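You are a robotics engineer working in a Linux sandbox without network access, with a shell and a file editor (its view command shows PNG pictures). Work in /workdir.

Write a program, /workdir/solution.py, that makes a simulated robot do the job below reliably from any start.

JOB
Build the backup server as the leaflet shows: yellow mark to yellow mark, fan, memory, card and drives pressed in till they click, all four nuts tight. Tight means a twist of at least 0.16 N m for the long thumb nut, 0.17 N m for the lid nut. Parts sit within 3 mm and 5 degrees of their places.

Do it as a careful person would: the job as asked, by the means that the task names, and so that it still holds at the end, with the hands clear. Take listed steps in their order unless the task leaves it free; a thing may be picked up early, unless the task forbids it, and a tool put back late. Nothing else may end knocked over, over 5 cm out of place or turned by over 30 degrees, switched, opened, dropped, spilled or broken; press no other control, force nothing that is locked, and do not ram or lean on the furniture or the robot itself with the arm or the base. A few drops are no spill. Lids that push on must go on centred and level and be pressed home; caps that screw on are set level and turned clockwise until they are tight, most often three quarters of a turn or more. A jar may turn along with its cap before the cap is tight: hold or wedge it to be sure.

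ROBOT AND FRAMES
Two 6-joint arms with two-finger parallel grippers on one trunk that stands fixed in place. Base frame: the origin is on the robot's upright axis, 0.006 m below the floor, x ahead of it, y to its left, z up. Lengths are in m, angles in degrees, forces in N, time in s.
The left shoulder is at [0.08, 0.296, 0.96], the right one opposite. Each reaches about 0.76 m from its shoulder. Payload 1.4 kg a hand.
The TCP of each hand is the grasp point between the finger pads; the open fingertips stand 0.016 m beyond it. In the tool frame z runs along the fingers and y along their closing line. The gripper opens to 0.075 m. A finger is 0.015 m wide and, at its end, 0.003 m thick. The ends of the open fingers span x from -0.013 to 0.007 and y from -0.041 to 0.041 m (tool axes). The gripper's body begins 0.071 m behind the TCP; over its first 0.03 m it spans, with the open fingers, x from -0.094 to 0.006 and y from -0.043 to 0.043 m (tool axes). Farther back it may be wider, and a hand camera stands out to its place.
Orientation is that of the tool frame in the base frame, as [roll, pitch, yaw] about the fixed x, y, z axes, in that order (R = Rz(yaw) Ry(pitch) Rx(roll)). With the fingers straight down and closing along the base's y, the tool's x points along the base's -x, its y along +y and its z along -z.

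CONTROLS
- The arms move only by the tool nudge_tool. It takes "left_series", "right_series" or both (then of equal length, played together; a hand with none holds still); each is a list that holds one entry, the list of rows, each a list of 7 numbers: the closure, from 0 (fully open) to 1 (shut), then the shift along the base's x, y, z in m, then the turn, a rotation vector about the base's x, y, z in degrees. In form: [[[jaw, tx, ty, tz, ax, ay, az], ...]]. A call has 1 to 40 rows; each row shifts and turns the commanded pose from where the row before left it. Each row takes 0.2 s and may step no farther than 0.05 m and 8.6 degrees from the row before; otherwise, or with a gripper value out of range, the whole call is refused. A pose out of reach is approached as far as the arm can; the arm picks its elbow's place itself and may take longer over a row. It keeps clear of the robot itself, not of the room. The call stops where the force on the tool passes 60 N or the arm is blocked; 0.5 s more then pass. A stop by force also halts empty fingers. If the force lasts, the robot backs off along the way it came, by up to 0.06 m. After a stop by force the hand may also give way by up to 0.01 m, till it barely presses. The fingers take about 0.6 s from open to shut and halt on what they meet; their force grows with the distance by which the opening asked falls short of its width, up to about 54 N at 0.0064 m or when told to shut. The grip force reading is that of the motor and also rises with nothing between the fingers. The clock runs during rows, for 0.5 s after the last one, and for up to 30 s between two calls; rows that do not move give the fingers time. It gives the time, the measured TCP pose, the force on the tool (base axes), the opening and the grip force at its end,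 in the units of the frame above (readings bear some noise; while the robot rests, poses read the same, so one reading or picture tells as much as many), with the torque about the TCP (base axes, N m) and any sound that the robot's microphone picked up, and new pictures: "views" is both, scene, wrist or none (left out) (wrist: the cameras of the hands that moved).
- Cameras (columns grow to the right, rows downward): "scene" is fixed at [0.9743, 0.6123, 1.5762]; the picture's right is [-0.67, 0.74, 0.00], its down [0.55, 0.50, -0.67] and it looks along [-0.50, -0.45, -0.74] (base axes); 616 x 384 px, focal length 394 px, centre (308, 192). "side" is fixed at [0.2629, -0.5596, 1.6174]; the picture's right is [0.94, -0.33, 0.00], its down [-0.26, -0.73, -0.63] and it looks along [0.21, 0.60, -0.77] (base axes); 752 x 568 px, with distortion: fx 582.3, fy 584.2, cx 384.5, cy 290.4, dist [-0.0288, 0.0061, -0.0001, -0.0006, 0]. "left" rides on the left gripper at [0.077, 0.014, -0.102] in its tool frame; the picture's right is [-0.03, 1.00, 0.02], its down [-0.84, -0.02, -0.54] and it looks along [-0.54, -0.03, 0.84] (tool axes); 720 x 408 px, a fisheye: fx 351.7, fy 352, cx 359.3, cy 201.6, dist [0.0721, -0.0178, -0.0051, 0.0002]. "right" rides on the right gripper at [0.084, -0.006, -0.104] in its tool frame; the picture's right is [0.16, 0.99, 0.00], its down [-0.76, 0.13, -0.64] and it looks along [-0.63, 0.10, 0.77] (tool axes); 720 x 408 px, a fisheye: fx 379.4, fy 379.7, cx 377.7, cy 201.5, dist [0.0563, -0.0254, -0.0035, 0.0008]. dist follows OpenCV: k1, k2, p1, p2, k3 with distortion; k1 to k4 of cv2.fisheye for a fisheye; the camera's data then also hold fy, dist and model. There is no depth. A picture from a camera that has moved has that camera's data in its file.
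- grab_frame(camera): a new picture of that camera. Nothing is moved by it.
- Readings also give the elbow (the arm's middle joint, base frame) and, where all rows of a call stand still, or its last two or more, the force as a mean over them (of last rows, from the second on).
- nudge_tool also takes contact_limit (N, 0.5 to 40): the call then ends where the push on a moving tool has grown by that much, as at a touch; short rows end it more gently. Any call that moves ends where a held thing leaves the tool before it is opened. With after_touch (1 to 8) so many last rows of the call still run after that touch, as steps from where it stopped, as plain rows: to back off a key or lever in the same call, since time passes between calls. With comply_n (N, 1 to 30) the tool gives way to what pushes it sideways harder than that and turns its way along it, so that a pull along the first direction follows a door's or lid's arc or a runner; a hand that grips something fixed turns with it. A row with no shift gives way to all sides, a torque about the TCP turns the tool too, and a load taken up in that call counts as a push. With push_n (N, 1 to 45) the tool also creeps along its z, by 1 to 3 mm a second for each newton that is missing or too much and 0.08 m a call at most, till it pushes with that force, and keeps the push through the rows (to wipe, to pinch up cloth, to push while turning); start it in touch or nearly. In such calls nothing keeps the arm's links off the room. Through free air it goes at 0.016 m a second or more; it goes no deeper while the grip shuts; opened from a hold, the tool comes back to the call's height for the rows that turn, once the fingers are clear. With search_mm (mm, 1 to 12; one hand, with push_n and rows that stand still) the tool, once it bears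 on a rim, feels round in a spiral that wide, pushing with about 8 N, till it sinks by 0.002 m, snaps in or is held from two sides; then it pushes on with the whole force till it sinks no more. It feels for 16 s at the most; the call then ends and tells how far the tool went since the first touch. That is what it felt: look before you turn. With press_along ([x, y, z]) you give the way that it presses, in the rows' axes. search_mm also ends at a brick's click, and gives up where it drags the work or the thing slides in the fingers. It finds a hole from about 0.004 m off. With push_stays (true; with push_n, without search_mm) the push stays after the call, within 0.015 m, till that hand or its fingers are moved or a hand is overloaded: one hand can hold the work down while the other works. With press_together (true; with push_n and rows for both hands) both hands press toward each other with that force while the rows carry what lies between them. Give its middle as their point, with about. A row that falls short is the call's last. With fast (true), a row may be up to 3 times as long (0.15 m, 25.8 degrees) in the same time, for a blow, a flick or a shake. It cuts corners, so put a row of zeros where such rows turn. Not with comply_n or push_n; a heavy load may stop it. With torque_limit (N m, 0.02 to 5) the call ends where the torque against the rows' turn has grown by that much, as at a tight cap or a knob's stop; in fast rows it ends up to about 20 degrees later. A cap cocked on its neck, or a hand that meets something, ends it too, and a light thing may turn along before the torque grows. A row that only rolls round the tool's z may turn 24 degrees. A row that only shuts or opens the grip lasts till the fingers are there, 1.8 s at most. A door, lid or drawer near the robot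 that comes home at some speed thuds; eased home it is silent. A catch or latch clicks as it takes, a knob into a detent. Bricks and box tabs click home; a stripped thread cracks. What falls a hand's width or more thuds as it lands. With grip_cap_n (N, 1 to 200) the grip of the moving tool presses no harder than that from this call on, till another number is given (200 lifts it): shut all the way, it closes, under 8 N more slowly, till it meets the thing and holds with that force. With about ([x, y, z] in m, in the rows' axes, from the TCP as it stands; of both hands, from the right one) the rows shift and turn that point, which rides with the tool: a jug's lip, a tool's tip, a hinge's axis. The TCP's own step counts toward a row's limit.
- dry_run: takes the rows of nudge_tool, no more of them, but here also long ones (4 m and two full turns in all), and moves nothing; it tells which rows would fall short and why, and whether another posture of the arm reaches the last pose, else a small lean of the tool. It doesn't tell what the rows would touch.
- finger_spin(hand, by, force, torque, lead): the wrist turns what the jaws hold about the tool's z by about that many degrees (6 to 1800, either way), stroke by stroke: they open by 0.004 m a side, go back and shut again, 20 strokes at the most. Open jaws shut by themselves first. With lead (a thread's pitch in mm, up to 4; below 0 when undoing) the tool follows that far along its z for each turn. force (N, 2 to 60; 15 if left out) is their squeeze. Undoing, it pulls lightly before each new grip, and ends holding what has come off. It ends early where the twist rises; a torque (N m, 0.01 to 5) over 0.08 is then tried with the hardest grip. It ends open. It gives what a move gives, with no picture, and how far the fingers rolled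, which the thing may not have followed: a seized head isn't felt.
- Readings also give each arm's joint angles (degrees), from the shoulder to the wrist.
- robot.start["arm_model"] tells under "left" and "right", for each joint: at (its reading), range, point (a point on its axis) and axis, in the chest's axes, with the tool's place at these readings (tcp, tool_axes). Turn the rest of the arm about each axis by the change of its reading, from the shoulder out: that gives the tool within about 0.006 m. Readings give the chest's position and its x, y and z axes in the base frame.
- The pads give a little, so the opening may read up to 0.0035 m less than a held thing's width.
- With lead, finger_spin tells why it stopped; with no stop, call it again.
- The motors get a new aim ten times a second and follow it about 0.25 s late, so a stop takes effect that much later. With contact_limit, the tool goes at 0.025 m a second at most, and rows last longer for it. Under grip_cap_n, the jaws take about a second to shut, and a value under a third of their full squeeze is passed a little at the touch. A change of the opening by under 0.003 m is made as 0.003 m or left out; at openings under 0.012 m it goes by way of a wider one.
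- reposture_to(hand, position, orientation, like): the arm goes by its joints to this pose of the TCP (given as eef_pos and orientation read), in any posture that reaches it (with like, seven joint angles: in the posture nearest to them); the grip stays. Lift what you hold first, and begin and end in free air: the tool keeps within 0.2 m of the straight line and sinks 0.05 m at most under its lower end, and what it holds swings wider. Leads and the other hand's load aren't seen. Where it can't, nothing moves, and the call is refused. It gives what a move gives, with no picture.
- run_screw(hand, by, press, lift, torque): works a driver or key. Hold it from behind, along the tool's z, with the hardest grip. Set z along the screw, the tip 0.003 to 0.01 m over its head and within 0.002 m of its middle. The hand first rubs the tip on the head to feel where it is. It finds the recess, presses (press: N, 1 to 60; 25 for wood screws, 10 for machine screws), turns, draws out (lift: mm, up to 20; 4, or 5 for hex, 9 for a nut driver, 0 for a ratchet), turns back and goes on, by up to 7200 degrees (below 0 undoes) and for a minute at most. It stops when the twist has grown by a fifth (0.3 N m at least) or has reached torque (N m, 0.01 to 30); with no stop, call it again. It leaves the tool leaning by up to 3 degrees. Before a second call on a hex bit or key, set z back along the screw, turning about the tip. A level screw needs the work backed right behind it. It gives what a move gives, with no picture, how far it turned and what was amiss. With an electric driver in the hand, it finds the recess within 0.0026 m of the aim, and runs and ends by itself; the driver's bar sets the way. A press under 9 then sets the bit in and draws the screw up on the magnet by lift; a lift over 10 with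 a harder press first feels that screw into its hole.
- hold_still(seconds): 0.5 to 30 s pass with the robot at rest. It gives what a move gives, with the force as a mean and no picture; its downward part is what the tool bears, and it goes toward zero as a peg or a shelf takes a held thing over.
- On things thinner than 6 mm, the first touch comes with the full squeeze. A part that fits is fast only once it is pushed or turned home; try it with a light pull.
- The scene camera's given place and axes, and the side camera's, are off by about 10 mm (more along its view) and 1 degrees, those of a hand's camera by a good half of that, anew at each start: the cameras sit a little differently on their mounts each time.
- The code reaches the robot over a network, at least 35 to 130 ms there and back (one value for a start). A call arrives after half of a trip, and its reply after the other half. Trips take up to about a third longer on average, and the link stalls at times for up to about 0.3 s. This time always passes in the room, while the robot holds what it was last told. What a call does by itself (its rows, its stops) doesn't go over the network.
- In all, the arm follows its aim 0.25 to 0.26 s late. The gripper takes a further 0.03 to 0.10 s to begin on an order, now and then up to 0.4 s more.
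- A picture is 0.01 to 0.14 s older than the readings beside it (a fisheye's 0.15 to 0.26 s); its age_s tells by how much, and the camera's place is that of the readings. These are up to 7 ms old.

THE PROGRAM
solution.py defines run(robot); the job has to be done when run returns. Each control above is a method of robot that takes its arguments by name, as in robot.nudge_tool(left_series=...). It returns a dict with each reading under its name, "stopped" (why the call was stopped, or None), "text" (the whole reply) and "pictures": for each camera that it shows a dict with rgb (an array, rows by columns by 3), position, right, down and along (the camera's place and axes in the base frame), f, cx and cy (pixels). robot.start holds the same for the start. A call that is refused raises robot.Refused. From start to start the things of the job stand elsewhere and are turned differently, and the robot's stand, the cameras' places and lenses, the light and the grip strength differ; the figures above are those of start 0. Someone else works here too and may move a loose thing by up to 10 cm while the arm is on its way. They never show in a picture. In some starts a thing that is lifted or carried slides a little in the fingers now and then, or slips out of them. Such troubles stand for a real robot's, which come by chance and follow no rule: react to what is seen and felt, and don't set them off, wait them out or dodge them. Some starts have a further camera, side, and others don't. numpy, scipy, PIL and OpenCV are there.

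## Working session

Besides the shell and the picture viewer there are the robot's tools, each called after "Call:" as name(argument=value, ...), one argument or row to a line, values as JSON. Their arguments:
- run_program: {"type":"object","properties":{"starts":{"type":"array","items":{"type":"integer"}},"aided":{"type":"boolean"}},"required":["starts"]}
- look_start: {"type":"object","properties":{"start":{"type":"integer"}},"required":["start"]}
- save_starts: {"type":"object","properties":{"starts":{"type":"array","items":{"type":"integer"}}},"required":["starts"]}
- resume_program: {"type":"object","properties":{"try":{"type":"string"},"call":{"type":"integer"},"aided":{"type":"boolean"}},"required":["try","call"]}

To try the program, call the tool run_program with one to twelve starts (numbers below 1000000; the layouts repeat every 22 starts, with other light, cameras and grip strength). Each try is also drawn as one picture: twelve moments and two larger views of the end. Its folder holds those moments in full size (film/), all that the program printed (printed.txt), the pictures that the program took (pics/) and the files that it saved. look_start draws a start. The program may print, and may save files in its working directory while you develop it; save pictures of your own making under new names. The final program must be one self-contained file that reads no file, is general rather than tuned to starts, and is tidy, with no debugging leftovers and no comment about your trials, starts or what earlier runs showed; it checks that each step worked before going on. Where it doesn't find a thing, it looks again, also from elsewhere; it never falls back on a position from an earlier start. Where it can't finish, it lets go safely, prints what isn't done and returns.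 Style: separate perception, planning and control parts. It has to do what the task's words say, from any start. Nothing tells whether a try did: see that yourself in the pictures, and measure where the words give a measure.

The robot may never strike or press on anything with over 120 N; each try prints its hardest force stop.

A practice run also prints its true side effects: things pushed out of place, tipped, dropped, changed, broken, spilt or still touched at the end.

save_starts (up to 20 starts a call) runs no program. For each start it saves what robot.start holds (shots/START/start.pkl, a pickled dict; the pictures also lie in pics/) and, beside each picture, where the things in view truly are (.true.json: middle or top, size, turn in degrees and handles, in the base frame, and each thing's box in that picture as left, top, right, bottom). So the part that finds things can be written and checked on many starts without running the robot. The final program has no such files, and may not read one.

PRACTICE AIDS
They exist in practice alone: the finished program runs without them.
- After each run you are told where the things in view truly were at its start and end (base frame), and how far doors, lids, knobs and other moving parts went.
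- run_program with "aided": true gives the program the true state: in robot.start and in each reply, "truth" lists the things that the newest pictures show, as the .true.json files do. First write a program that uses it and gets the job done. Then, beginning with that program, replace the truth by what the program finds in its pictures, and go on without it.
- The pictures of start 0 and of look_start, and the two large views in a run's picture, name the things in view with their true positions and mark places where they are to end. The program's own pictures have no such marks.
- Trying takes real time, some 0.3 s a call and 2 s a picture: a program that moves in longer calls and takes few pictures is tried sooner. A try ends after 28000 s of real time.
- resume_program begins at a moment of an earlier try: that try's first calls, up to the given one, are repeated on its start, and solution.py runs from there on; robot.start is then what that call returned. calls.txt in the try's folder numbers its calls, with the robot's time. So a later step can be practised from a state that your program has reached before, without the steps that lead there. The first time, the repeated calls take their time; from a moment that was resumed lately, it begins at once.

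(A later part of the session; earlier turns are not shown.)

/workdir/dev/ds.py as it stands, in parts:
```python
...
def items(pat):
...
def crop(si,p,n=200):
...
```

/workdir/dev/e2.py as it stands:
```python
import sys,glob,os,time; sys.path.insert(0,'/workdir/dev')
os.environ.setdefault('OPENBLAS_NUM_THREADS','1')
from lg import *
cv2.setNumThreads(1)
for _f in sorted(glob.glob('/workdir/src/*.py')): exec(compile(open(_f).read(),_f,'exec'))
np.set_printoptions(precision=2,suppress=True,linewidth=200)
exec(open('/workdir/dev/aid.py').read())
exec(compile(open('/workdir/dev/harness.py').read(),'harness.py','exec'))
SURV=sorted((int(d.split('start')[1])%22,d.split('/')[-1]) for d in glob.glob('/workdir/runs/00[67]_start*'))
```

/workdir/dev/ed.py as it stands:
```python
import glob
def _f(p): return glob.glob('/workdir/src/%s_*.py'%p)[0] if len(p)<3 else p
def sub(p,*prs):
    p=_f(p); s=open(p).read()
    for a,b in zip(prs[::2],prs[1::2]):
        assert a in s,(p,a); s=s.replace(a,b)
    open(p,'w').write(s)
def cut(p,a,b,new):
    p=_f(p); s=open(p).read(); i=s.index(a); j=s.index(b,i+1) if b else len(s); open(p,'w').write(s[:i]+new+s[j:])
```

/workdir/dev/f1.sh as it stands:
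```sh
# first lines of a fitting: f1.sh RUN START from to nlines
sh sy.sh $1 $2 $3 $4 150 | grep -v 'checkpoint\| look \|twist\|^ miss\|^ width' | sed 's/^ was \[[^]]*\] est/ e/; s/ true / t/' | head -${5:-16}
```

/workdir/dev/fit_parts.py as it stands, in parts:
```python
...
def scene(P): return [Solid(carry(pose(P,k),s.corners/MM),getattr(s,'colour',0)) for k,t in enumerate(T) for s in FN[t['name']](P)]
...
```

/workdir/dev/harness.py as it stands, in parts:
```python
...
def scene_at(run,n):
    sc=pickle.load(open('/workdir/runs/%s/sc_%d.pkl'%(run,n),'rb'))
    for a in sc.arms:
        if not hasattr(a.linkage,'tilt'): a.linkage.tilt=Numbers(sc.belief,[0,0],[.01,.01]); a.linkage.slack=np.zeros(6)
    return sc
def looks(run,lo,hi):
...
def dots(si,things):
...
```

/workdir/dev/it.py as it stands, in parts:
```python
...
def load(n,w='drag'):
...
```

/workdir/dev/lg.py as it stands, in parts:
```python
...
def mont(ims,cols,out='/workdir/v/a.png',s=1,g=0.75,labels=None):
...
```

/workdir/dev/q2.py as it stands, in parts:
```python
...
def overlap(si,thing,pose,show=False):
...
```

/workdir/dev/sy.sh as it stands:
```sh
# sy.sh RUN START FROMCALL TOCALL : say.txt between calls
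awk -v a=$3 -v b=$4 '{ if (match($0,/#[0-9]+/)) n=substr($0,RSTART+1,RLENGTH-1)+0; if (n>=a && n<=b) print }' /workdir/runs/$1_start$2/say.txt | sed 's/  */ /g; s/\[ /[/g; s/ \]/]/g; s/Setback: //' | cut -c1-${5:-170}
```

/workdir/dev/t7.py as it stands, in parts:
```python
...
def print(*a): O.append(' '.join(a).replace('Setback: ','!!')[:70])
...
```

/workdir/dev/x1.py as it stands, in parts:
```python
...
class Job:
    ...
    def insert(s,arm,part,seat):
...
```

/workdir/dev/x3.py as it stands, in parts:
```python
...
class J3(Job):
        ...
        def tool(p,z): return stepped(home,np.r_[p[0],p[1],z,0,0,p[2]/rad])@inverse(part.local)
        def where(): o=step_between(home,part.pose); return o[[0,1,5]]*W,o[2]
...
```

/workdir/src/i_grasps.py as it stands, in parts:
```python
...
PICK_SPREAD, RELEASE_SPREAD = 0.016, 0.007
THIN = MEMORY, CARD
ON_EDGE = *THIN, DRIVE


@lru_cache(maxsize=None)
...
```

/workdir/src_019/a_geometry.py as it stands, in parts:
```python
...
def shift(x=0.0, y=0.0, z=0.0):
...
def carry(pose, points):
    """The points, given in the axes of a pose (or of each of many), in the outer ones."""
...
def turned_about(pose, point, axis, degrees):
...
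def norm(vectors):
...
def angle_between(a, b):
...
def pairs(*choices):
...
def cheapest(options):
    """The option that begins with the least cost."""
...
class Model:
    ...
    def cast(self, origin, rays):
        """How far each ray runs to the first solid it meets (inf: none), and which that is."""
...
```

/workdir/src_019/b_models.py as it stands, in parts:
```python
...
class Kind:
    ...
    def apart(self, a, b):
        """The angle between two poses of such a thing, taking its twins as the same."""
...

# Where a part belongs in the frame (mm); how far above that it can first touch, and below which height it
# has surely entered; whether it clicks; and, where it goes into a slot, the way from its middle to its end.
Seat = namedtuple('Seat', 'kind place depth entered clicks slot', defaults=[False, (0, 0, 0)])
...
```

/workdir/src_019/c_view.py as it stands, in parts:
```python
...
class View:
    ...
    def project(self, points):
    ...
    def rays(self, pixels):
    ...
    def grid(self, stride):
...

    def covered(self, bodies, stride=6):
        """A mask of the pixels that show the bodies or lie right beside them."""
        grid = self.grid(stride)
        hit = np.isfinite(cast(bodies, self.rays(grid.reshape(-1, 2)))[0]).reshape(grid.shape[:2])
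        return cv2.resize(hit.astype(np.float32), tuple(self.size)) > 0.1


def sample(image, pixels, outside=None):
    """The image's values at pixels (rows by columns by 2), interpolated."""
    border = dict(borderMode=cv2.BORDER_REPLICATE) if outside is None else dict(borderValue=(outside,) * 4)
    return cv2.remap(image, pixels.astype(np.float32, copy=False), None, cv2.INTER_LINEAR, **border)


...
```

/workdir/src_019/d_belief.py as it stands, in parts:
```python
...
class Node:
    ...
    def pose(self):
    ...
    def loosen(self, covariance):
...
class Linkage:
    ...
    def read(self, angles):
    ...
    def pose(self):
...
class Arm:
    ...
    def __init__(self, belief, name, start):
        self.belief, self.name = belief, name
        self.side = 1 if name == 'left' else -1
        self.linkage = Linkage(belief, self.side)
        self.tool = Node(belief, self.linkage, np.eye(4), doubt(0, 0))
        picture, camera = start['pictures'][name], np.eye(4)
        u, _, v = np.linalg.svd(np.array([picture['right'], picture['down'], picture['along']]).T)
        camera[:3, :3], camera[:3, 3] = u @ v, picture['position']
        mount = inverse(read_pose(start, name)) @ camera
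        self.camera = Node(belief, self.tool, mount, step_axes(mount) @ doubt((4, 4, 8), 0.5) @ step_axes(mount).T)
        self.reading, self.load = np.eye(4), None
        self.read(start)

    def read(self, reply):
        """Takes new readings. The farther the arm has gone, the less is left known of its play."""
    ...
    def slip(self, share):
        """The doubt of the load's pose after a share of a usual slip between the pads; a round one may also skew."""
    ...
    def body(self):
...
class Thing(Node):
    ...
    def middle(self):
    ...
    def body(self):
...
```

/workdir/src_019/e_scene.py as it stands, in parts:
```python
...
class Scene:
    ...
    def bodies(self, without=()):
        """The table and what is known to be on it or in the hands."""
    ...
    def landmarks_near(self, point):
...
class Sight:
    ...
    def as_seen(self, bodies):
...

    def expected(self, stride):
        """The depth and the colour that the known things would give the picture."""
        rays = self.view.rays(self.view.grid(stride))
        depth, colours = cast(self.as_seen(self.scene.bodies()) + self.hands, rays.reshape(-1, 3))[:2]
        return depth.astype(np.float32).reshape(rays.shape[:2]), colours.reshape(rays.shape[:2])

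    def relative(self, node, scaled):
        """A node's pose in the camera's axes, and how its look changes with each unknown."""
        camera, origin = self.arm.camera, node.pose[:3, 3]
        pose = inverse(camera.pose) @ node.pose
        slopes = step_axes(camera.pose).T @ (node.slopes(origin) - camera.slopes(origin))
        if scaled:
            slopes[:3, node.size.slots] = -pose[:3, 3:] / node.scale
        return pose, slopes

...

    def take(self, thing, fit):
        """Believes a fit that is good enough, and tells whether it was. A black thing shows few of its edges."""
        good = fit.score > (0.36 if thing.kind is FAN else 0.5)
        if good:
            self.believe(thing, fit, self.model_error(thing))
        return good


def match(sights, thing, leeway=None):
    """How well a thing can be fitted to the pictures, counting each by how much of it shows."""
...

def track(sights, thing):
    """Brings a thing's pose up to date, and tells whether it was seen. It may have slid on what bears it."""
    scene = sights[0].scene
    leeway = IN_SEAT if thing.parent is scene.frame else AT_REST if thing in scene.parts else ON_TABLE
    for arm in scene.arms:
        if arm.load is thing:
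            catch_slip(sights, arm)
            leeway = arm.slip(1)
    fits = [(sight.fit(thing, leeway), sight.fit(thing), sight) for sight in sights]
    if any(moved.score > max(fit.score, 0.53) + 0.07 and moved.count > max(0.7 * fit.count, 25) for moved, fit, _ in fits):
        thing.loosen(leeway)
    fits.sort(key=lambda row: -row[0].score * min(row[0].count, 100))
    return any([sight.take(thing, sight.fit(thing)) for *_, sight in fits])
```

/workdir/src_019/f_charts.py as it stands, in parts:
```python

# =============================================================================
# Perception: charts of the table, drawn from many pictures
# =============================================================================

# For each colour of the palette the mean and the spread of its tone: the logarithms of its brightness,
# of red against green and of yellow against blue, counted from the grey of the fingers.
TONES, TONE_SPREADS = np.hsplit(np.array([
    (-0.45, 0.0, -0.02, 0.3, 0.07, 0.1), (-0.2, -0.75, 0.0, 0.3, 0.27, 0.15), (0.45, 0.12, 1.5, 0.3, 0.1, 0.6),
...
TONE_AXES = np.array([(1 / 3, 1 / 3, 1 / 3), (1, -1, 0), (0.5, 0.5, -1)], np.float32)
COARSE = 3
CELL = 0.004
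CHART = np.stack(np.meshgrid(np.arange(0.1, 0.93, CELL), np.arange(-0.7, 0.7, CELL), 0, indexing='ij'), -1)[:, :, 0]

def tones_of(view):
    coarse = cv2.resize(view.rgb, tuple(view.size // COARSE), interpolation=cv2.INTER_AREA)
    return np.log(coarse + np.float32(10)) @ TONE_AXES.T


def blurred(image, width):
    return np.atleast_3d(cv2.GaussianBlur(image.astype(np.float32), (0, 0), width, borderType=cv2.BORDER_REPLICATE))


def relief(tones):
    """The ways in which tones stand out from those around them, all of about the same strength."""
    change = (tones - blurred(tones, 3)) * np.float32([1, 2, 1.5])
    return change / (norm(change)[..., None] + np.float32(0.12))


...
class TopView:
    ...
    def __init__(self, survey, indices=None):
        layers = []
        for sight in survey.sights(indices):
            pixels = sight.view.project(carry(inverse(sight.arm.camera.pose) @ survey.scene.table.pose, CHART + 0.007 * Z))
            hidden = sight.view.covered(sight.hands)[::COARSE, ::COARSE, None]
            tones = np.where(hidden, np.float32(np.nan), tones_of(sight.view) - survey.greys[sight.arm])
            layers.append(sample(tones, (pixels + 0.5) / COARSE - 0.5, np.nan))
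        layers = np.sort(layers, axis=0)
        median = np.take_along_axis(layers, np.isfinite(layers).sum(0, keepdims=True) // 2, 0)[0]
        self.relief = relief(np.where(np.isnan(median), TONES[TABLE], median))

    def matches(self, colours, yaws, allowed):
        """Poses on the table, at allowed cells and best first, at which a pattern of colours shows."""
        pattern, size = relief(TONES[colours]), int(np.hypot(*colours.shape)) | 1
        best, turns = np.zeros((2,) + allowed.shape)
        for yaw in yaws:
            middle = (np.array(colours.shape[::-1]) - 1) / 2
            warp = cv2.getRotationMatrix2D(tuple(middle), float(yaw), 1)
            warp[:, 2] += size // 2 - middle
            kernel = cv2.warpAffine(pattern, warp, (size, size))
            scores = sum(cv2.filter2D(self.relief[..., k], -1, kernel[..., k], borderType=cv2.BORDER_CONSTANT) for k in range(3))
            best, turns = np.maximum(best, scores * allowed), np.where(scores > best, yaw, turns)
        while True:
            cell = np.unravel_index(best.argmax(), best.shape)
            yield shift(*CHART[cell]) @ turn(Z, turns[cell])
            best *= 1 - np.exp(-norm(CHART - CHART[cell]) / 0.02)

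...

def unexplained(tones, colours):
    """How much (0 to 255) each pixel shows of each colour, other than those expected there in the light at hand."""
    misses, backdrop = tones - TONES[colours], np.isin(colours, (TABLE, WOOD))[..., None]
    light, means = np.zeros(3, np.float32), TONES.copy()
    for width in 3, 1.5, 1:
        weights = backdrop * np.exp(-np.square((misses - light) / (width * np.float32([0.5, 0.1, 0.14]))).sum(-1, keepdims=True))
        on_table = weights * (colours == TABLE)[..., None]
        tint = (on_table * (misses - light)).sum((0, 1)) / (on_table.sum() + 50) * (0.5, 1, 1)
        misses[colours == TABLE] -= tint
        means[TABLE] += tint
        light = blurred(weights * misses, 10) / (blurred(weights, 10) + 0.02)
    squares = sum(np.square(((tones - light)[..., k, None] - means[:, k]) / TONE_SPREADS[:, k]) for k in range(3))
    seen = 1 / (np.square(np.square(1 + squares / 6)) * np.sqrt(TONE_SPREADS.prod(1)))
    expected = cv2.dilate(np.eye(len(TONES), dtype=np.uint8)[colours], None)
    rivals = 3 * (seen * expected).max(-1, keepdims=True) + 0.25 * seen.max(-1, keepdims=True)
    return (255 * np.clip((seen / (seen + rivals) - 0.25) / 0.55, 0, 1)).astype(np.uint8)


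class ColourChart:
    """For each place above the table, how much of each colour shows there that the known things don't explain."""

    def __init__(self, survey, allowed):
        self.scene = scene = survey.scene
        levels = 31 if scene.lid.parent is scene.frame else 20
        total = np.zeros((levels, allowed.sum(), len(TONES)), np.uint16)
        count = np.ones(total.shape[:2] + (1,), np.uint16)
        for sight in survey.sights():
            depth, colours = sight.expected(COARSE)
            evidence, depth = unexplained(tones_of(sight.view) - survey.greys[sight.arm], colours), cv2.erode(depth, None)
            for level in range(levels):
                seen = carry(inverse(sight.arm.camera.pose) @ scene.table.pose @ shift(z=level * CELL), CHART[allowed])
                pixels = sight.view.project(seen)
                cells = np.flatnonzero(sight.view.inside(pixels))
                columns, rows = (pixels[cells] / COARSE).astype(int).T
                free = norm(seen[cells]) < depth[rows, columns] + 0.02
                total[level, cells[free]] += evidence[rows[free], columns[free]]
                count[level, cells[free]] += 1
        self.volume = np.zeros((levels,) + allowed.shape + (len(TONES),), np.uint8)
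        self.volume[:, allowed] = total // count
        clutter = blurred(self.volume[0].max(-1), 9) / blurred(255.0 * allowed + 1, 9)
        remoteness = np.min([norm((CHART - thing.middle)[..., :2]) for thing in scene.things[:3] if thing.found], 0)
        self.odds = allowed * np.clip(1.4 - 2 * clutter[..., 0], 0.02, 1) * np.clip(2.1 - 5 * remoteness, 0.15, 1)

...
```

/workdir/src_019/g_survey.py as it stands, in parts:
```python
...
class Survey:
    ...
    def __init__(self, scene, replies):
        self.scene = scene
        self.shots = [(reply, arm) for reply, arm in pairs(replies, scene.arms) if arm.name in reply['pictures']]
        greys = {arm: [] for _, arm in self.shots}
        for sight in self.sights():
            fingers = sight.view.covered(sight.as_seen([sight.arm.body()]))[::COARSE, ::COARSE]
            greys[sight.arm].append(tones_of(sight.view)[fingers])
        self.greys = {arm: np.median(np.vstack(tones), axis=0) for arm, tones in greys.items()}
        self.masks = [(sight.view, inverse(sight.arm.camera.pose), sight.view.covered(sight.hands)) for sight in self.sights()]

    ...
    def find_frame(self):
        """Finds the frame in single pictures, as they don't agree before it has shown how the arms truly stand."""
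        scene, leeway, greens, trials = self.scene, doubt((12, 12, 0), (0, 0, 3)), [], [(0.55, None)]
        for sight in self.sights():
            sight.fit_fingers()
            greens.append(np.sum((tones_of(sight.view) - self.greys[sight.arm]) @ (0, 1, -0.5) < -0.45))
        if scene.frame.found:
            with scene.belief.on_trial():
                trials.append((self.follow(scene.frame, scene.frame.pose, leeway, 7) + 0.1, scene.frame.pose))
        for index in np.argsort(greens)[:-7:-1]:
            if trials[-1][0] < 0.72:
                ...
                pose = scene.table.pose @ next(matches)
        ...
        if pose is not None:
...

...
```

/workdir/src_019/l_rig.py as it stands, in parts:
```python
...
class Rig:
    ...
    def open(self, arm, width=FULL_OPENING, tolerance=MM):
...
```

View /workdir/v/a.png

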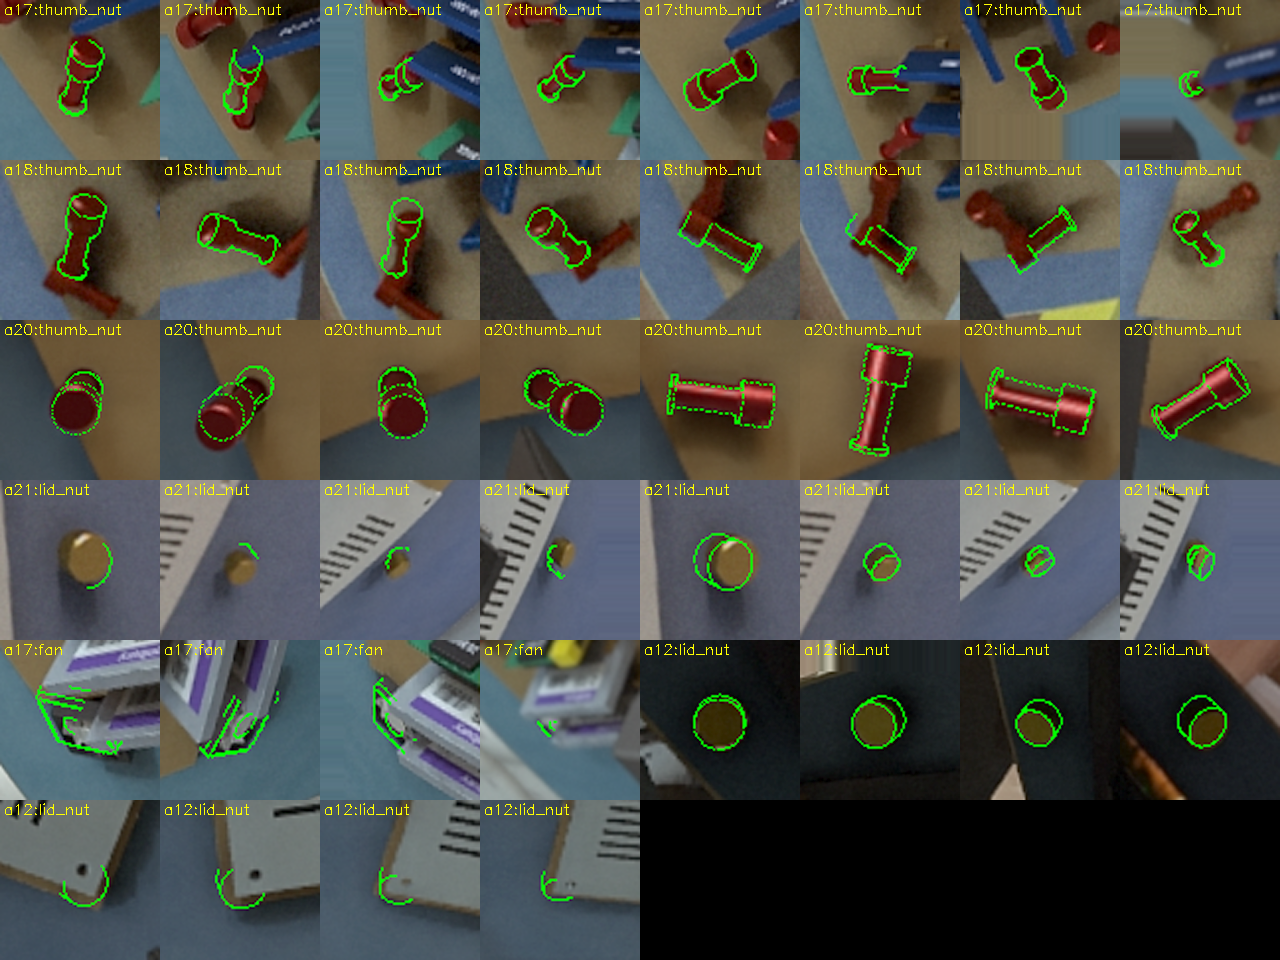

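```bash
cd /workdir/dev; cp -r ../src ../src_019b; cat > /tmp/e.py <<'E'
from ed import *
import re
f=open('/workdir/src/f_charts.py').read()
i=f.index('# For each colour of the palette'); j=f.index('CELL = 0.004'); k=f.index('def tones_of'); l=f.index('def relief'); m=f.index('def unexplained'); n=f.index('class ColourChart')
open('/workdir/src/cc_colours.py','w').write('''

# =============================================================================
# Perception: colours
# =============================================================================

'''+f[i:j]+'''TELLTALES = {MEMORY: [BLUE, YELLOW, GOLD], CARD: [GREEN, YELLOW], THUMB_NUT: [RED]}


'''+f[k:l]+f[m:n].rstrip()+'\n')
open('/workdir/src/f_charts.py','w').write(f[:i]+f[j:k]+f[l:m]+f[n:])
sub('f','survey.greys[sight.arm]','sight.arm.grey')
sub('g',"""        self.greys = {arm: np.median(np.vstack(tones), axis=0) for arm, tones in greys.items()}
""","""        for arm, tones in greys.items():
            arm.grey = np.median(np.vstack(tones), axis=0)
""",'self.greys[sight.arm]','sight.arm.grey')
sub('d',"self.reading, self.load = np.eye(4), None","self.reading, self.load, self.grey = np.eye(4), None, np.zeros(3, np.float32)")
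sub('e','''    def take(self, thing, fit):''','''    def overlap(self, thing, pose):
        """How well (0 to 1) a thing at a pose accounts for what shows of its telltale colours round about it."""
        view, corners = self.view, carry(pose, thing.kind.model.corners * thing.scale)
        pixels, margin = view.project(corners), 0.02 * view.focal[0] / norm(corners).mean()
        low, high = np.clip([pixels.min(0) - margin, pixels.max(0) + margin], 0, view.size)
        window = np.stack(np.meshgrid(*np.linspace(low, high, 56).T), -1)
        depth, colours = view.drawn([thing.body()._replace(pose=pose)], window)
        behind, backdrop = view.drawn(self.as_seen(self.scene.bodies(without=[thing])) + self.hands, window)
        telltales, inside = TELLTALES[thing.kind], view.inside(window)
        shown = unexplained(tones_of(view, window) - self.arm.grey, backdrop)[inside][:, telltales] / 255
        claimed = np.where(depth < behind + 4 * MM, colours, ROOM)[inside][:, None] == telltales
        return 2 * shown[claimed].sum() / (shown.sum() + claimed.sum() + 1)

    def take(self, thing, fit):''')
cut('e','    def expected(self, stride)','    def relative','')
sub('f',"depth, colours = sight.expected(COARSE)","depth, colours = sight.view.drawn(sight.as_seen(scene.bodies()) + sight.hands, sight.view.grid(COARSE))")
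cut('c','    def covered','def sample','''    def drawn(self, bodies, grid):
        """The depth and the colour that the bodies would give a grid of pixels."""
        depth, colours = cast(bodies, self.rays(grid.reshape(-1, 2)))[:2]
        return depth.astype(np.float32).reshape(grid.shape[:2]), colours.reshape(grid.shape[:2])

    def covered(self, bodies):
        """A mask of the pixels that show the bodies or lie right beside them."""
        hit = np.isfinite(self.drawn(bodies, self.grid(6))[0])
        return cv2.resize(hit.astype(np.float32), tuple(self.size)) > 0.1


''')
cut('cc','def tones_of','def blurred','''def tones_of(view, grid=None):
    """The tones at a grid of pixels, or else those of the whole picture made coarse."""
    rgb = cv2.resize(view.rgb, tuple(view.size // COARSE), interpolation=cv2.INTER_AREA) if grid is None else sample(view.rgb, grid)
    return np.log(rgb + np.float32(10)) @ TONE_AXES.T


''')
cut('e','def match','def track','''def match(sights, thing, leeway):
    """How well a thing can be fitted to the pictures, counting each by how much of it shows."""
    scores, weights = [0.5], [10]
    for sight in sights:
        fit = sight.fit(thing, leeway)
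        scores.append((fit.score + sight.overlap(thing, fit.pose)) / 2 if thing.kind in TELLTALES else fit.score)
        weights.append(min(fit.count, 100))
    return np.average(scores, weights=weights)


def reconsider(sights, thing, leeway, trials):
    """Tries a thing in other poses on its parent, each with its leeway, and keeps one that looks clearly better."""
    local, options = thing.local, [(-max(match(sights, thing, leeway) + 0.1, 0.55), thing.local, 0)]
    for thing.local, wider in trials:
        options.append((-match(sights, thing, wider), thing.local, wider))
    _, thing.local, wider = cheapest(options)
    thing.loosen(wider)
    return thing.local is not local


def rolled(part, degrees):
    """A part's pose on its parent, were it turned about its longest line."""
    model = part.kind.model
    return part.local @ turned_about(np.eye(4), model.middle * part.scale, np.eye(3)[np.ptp(model.corners, axis=0).argmax()], degrees)


def catch_slip(sights, arm):
    """Tries a load that fits badly slid and swung far between the pads, and a memory module also edge for edge."""
    thing, trials = arm.load, []
    if match(sights, thing, arm.slip(1)) < 0.75:
        slides = [shift(*slide * arm.tool.pose[2, :3] * (-1, 0, -1)) for slide in (0, 0.012)]
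        swings = [turned_about(np.eye(4), PADS, Y, side * angle) for side, angle in pairs(SIDES, (12, 24, 36, 50, 65, 80))]
        trials = [(move @ thing.local, arm.slip(share)) for moves, share in ((slides, 3), (swings, 1.5)) for move in moves]
    trials += [(rolled(thing, 180), arm.slip(1))] * (thing.kind is MEMORY)
    if trials:
        reconsider(sights, thing, arm.slip(1), trials)


def catch_topple(sights, part):
    """Tries a thin part that is believed to stand on its edge lying flat, to either side; tells whether it does."""
    trials = []
    for side in SIDES if part.kind in THIN and part.pose[2, 2] > 0.5 else []:
        flat = rolled(part, 90 * side)
        drop = np.diff([carry(pose, part.kind.model.corners * part.scale)[:, 2].min() for pose in (part.local, flat)])[0]
        trials += [(shift(*(flat[:3, 2] * share - Z) * drop) @ flat, AT_REST) for share in (0, 1.3)]
    return bool(trials) and reconsider(sights, part, AT_REST, trials)


''')
sub('i','''THIN = MEMORY, CARD
ON_EDGE = *THIN, DRIVE
''','')
sub('b','''
# Where a part belongs in the frame''','''THIN = MEMORY, CARD
ON_EDGE = *THIN, DRIVE

# Where a part belongs in the frame''')
E
PYTHONPATH=. python /tmp/e.py; ls ../src; cat > q5.py <<'E'
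from ds import *
def one(f):
    R=[]
    for run,k,sc,S,p,st,e in items(f):
        if p.kind not in TELLTALES: continue
        for t in sc.landmarks_near(p.middle): track(S,t)
        loc=p.local
        if st=='rest': catch_topple(S,p)
        else: catch_slip(S,[a for a in sc.arms if a.load][0])
        if p.local is not loc:
            track(S,p); R.append(('%s:%d%s %.0f'%(run[9:],k,st[0],p.kind.apart(loc,p.local)),crop(S[-1],p,150)))
    return R
if __name__=='__main__':
    from multiprocessing import Pool
    with Pool(2) as P: R=sum(P.map(one,[f.split('/')[-1][:-4] for f in sorted(glob.glob('/workdir/ds/*.pkl'))],1),[])
    print(len(R)); mont([r[1] for r in R],9,labels=[r[0] for r in R])
E
python -c "print(sorted(['c_view','cc_colours']))"; echo ../src/c*; time python q5.py
```

```text
a_geometry.py
b_models.py
c_view.py
cc_colours.py
d_belief.py
e_scene.py
f_charts.py
g_survey.py
h_paths.py
i_grasps.py
j_itinerary.py
k_frame.py
l_rig.py
m_hands.py
o_fitting.py
p_nuts.py
z_job.py
['c_view', 'cc_colours']
../src/c_view.py ../src/cc_colours.py
22
real	2m31.969s
user	4m46.246s
sys	0m1.703s
```

View /workdir/v/a.png

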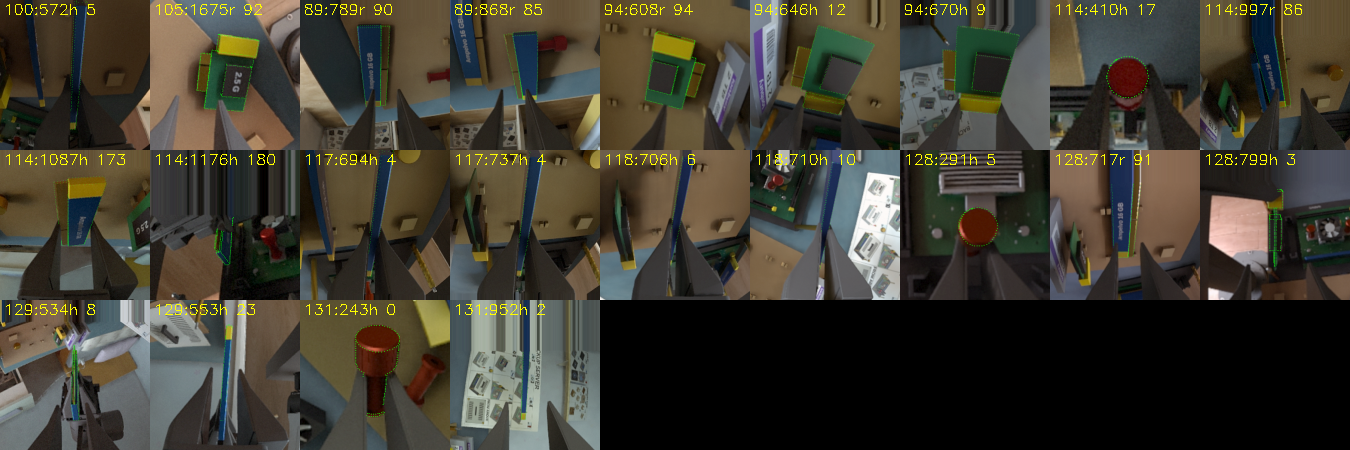

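```bash
cd /workdir/dev; sh f1.sh 019 118 688 775 40 | cut -c1-170; cat > q6.py <<'E'
from ds import *
ims=[];L=[]
for a in sys.argv[2:]:
  s,n=a.split(':')
  for k,sc,S in looks('%s_start%s'%(sys.argv[1],s),int(n),int(n)):
    P=[a.load for a in sc.arms if a.load] or [t for t in sc.things if t.found]
    if len(P)==1:
        track(S,P[0]); t=min((t for t in D.truth if t['name']==P[0].kind.name),key=lambda t:norm(P[0].middle-t['centre'])); print(k,P[0].middle.round(3).tolist(),round(angle_between(P[0].pose[:3,2],Z)),t['centre'],t['tilt'])
    for si in S: ims.append(dots(si,P)); L.append(a+si.arm.name[0])
mont(ims,3,s=.7,labels=L)
E
python q6.py 019 118:695 118:706 118:712 118:720
```

```text
* => modul est 0.3 0.5 0.4 t[-0. -0.1 0.9 0. 1.] click True
* STEP 6 memory module
* pick #690 modul r(lean 10 off 2 wedge 0) slant 11
 in hand [4.6 4.5 12.4 -6.3 5.6 0.7]
* hand over #707 l(lean 130 off 49 wedge 0)
!! #712 the memory module has been moved.
* hand over #714 l(lean 80 off 47 wedge 0)
!! #720 the memory module has been moved.
* survey #741 scale 1.036 modul:(44, 56, 8)
* hand over #741 l(lean 80 off 16 wedge 0)
!! #760 the fingers do not get round the memory module.
* hand over #764 l(lean 110 off 17 wedge 0)
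!! #770 the memory module has been moved.
 #775 nudge_tool None | heard: thud, thud
* STEP 7 network card
* pick #775 card r(lean 10 off 0 wedge 0) slant 10Traceback (most recent call last):
  File "/workdir/dev/q6.py", line 8, in <module>
    track(S,P[0]); t=min((t for t in D.truth if t['name']==P[0].kind.name),key=lambda t:norm(P[0].middle-t['centre'])); print(k,P[0].middle.round(3).tolist(),round(angle_between(P[0].pose[:3,2],Z)),t['centre'],t['tilt'])
    ~~~~~^^^^^^^^
  File "/workdir/src/e_scene.py", line 247, in track
    catch_slip(sights, arm)
    ~~~~~~~~~~^^^^^^^^^^^^^
  File "/workdir/src/e_scene.py", line 222, in catch_slip
    if match(sights, thing, arm.slip(1)) < 0.75:
       ~~~~~^^^^^^^^^^^^^^^^^^^^^^^^^^^^
  File "/workdir/src/e_scene.py", line 198, in match
    scores.append((fit.score + sight.overlap(thing, fit.pose)) / 2 if thing.kind in TELLTALES else fit.score)
                               ~~~~~~~~~~~~~^^^^^^^^^^^^^^^^^
  File "/workdir/src/e_scene.py", line 181, in overlap
    shown = unexplained(tones_of(view, window) - self.arm.grey, backdrop)[inside][:, telltales] / 255
                                                 ^^^^^^^^^^^^^
AttributeError: 'Arm' object has no attribute 'grey'
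```

View /workdir/v/a.png

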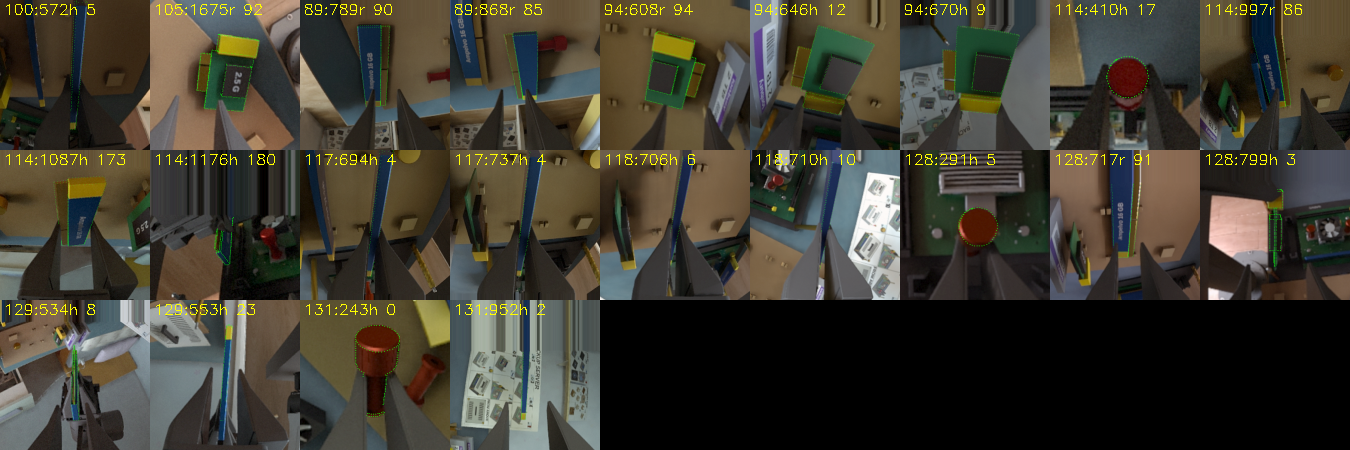

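```bash
cd /workdir/dev; python - <<'E'
import pickle,glob,sys
sys.path.insert(0,'.')
from e2 import *
pickle.dump({f.split('/')[-1][:-4]:pickle.load(open(f,'rb'))[1] for f in glob.glob('/workdir/ds/*.pkl')},open('/workdir/dev/greys.pk','wb'))
from ed import *
sub('/workdir/dev/harness.py',"        if not hasattr(a.linkage,'tilt')","        if not hasattr(a,'grey'): a.grey=pickle.load(open('/workdir/dev/greys.pk','rb'))[run][a.name]\n        if not hasattr(a.linkage,'tilt')")
E
python q6.py 019 118:699 118:700 118:701 118:706 118:712 118:720; sed -n '/pick #690/,/hand over #707/p' ../runs/019_start118/say.txt | cut -c1-200
```

```text
706 [0.508, -0.235, 0.777] 19 [0.502, -0.229, 0.77] 13
712 [0.464, -0.099, 0.925] 62 [0.457, -0.102, 0.927] 53
720 [0.378, -0.113, 0.949] 22 [0.363, -0.097, 0.972] 44
* pick #690 modul r(lean 10 off 2 wedge 0) slant 11
  #693 look r:board 1.00/78 d0.6 r:modul 0.92/208 d1.0
  #698 look r:modul 0.83/228 d4.1
  miss [-1.7  0.1  1.1  0.   0.3  0. ]
  width 6.1/6.8 51.0
  #706 look MISS modul
  #707 look r:modul 0.89/132 d14.8
  in hand [ 4.6  4.5 12.4 -6.3  5.6  0.7]
* hand over #707 l(lean 130 off 49 wedge 0)
```

View /workdir/v/a.png

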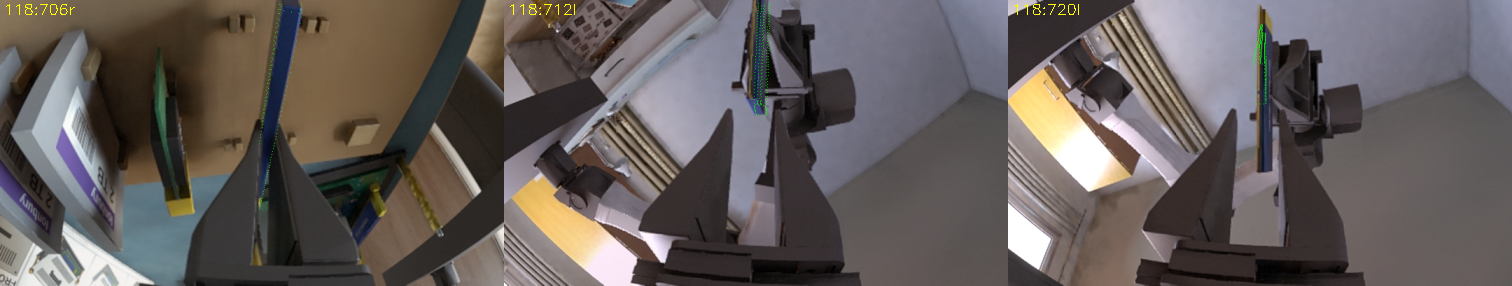

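```bash
cd /workdir/dev; cat > q7.py <<'E'
import re,glob,sys,collections
n=0
for f in sorted(glob.glob('/workdir/runs/01[6-9]_start*/say.txt')):
    L=[l for l in open(f).read().split('\n') if l.startswith(('*','!!','  in hand'))]
    for i,l in enumerate(L[:-2]):
        if l.startswith('* pick'):
            n+=1; m=L[i+1]
            if 'in hand' in m:
                v=list(map(float,re.findall(r'-?[\d.]+',m)))
                if v[2]>5.5: print(f.split('/')[3].replace('_start',':'),l.split()[2:4],[round(x) for x in v],'→',L[i+2][:48])
            elif 'slipped' in m: print(f.split('/')[3].replace('_start',':'),l.split()[2:4],'OUT')
print(n)
E
python q7.py | tr -d "',"
```

```text
017:74 [#466 modul] [1 0 14 -1 1 0] → * => modul est 0.1 0.0 0.5 true [0.5 1.  0.9 0. 
017:87 [#427 nut] [-2 -1 6 1 -3 0] → * => nut est 0.4 5.4 0.4 true [ -0.6  -0.5   5.6
018:104 [#812 drive] [0 -1 13 0 -2 0] → * hand over #827 l(lean 110 off 33 wedge 0)
018:89 [#1001 drive] [-7 -2 6 1 -9 2] → * => drive est 0.3 1.2 0.3 true [-0.  -0.4  0.5 
018:94 [#419 fan] [-9 3 6 -9 7 -9] → * => fan est 0.3 0.9 0.4 true [ 1.5  0.1  1.9 -1
019:114 [#397 nut] [7 3 15 0 18 -5] → !! #605 Setback: the long thumb nut does not go 
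019:117 [#999 drive] [4 -14 8 16 0 0] → * => drive est 0.0 0.0 0.0 true [136.6 126.3   7
019:118 [#690 modul] [5 4 12 -6 6 1] → * hand over #707 l(lean 130 off 49 wedge 0)
019:118 [#847 drive] [0 0 7 0 -4 0] → * => drive est 0.0 0.0 0.0 true [   0.3   -0.9  
019:118 [#884 drive] [2 0 7 0 -2 1] → * => drive est 0.0 0.0 0.0 true [   0.2   -0.5  
019:128 [#271 nut] [9 1 6 -1 14 -1] → * => nut est 0.2 4.1 0.8 true [ 0.  -0.4  5.3 19
019:129 [#513 modul] [-9 1 9 0 -9 1] → * hand over #529 l(lean 90 off 47 wedge 0)
019:131 [#255 nut] [8 1 14 1 18 -2] → !! #347 Setback: the long thumb nut does not go 
544
```

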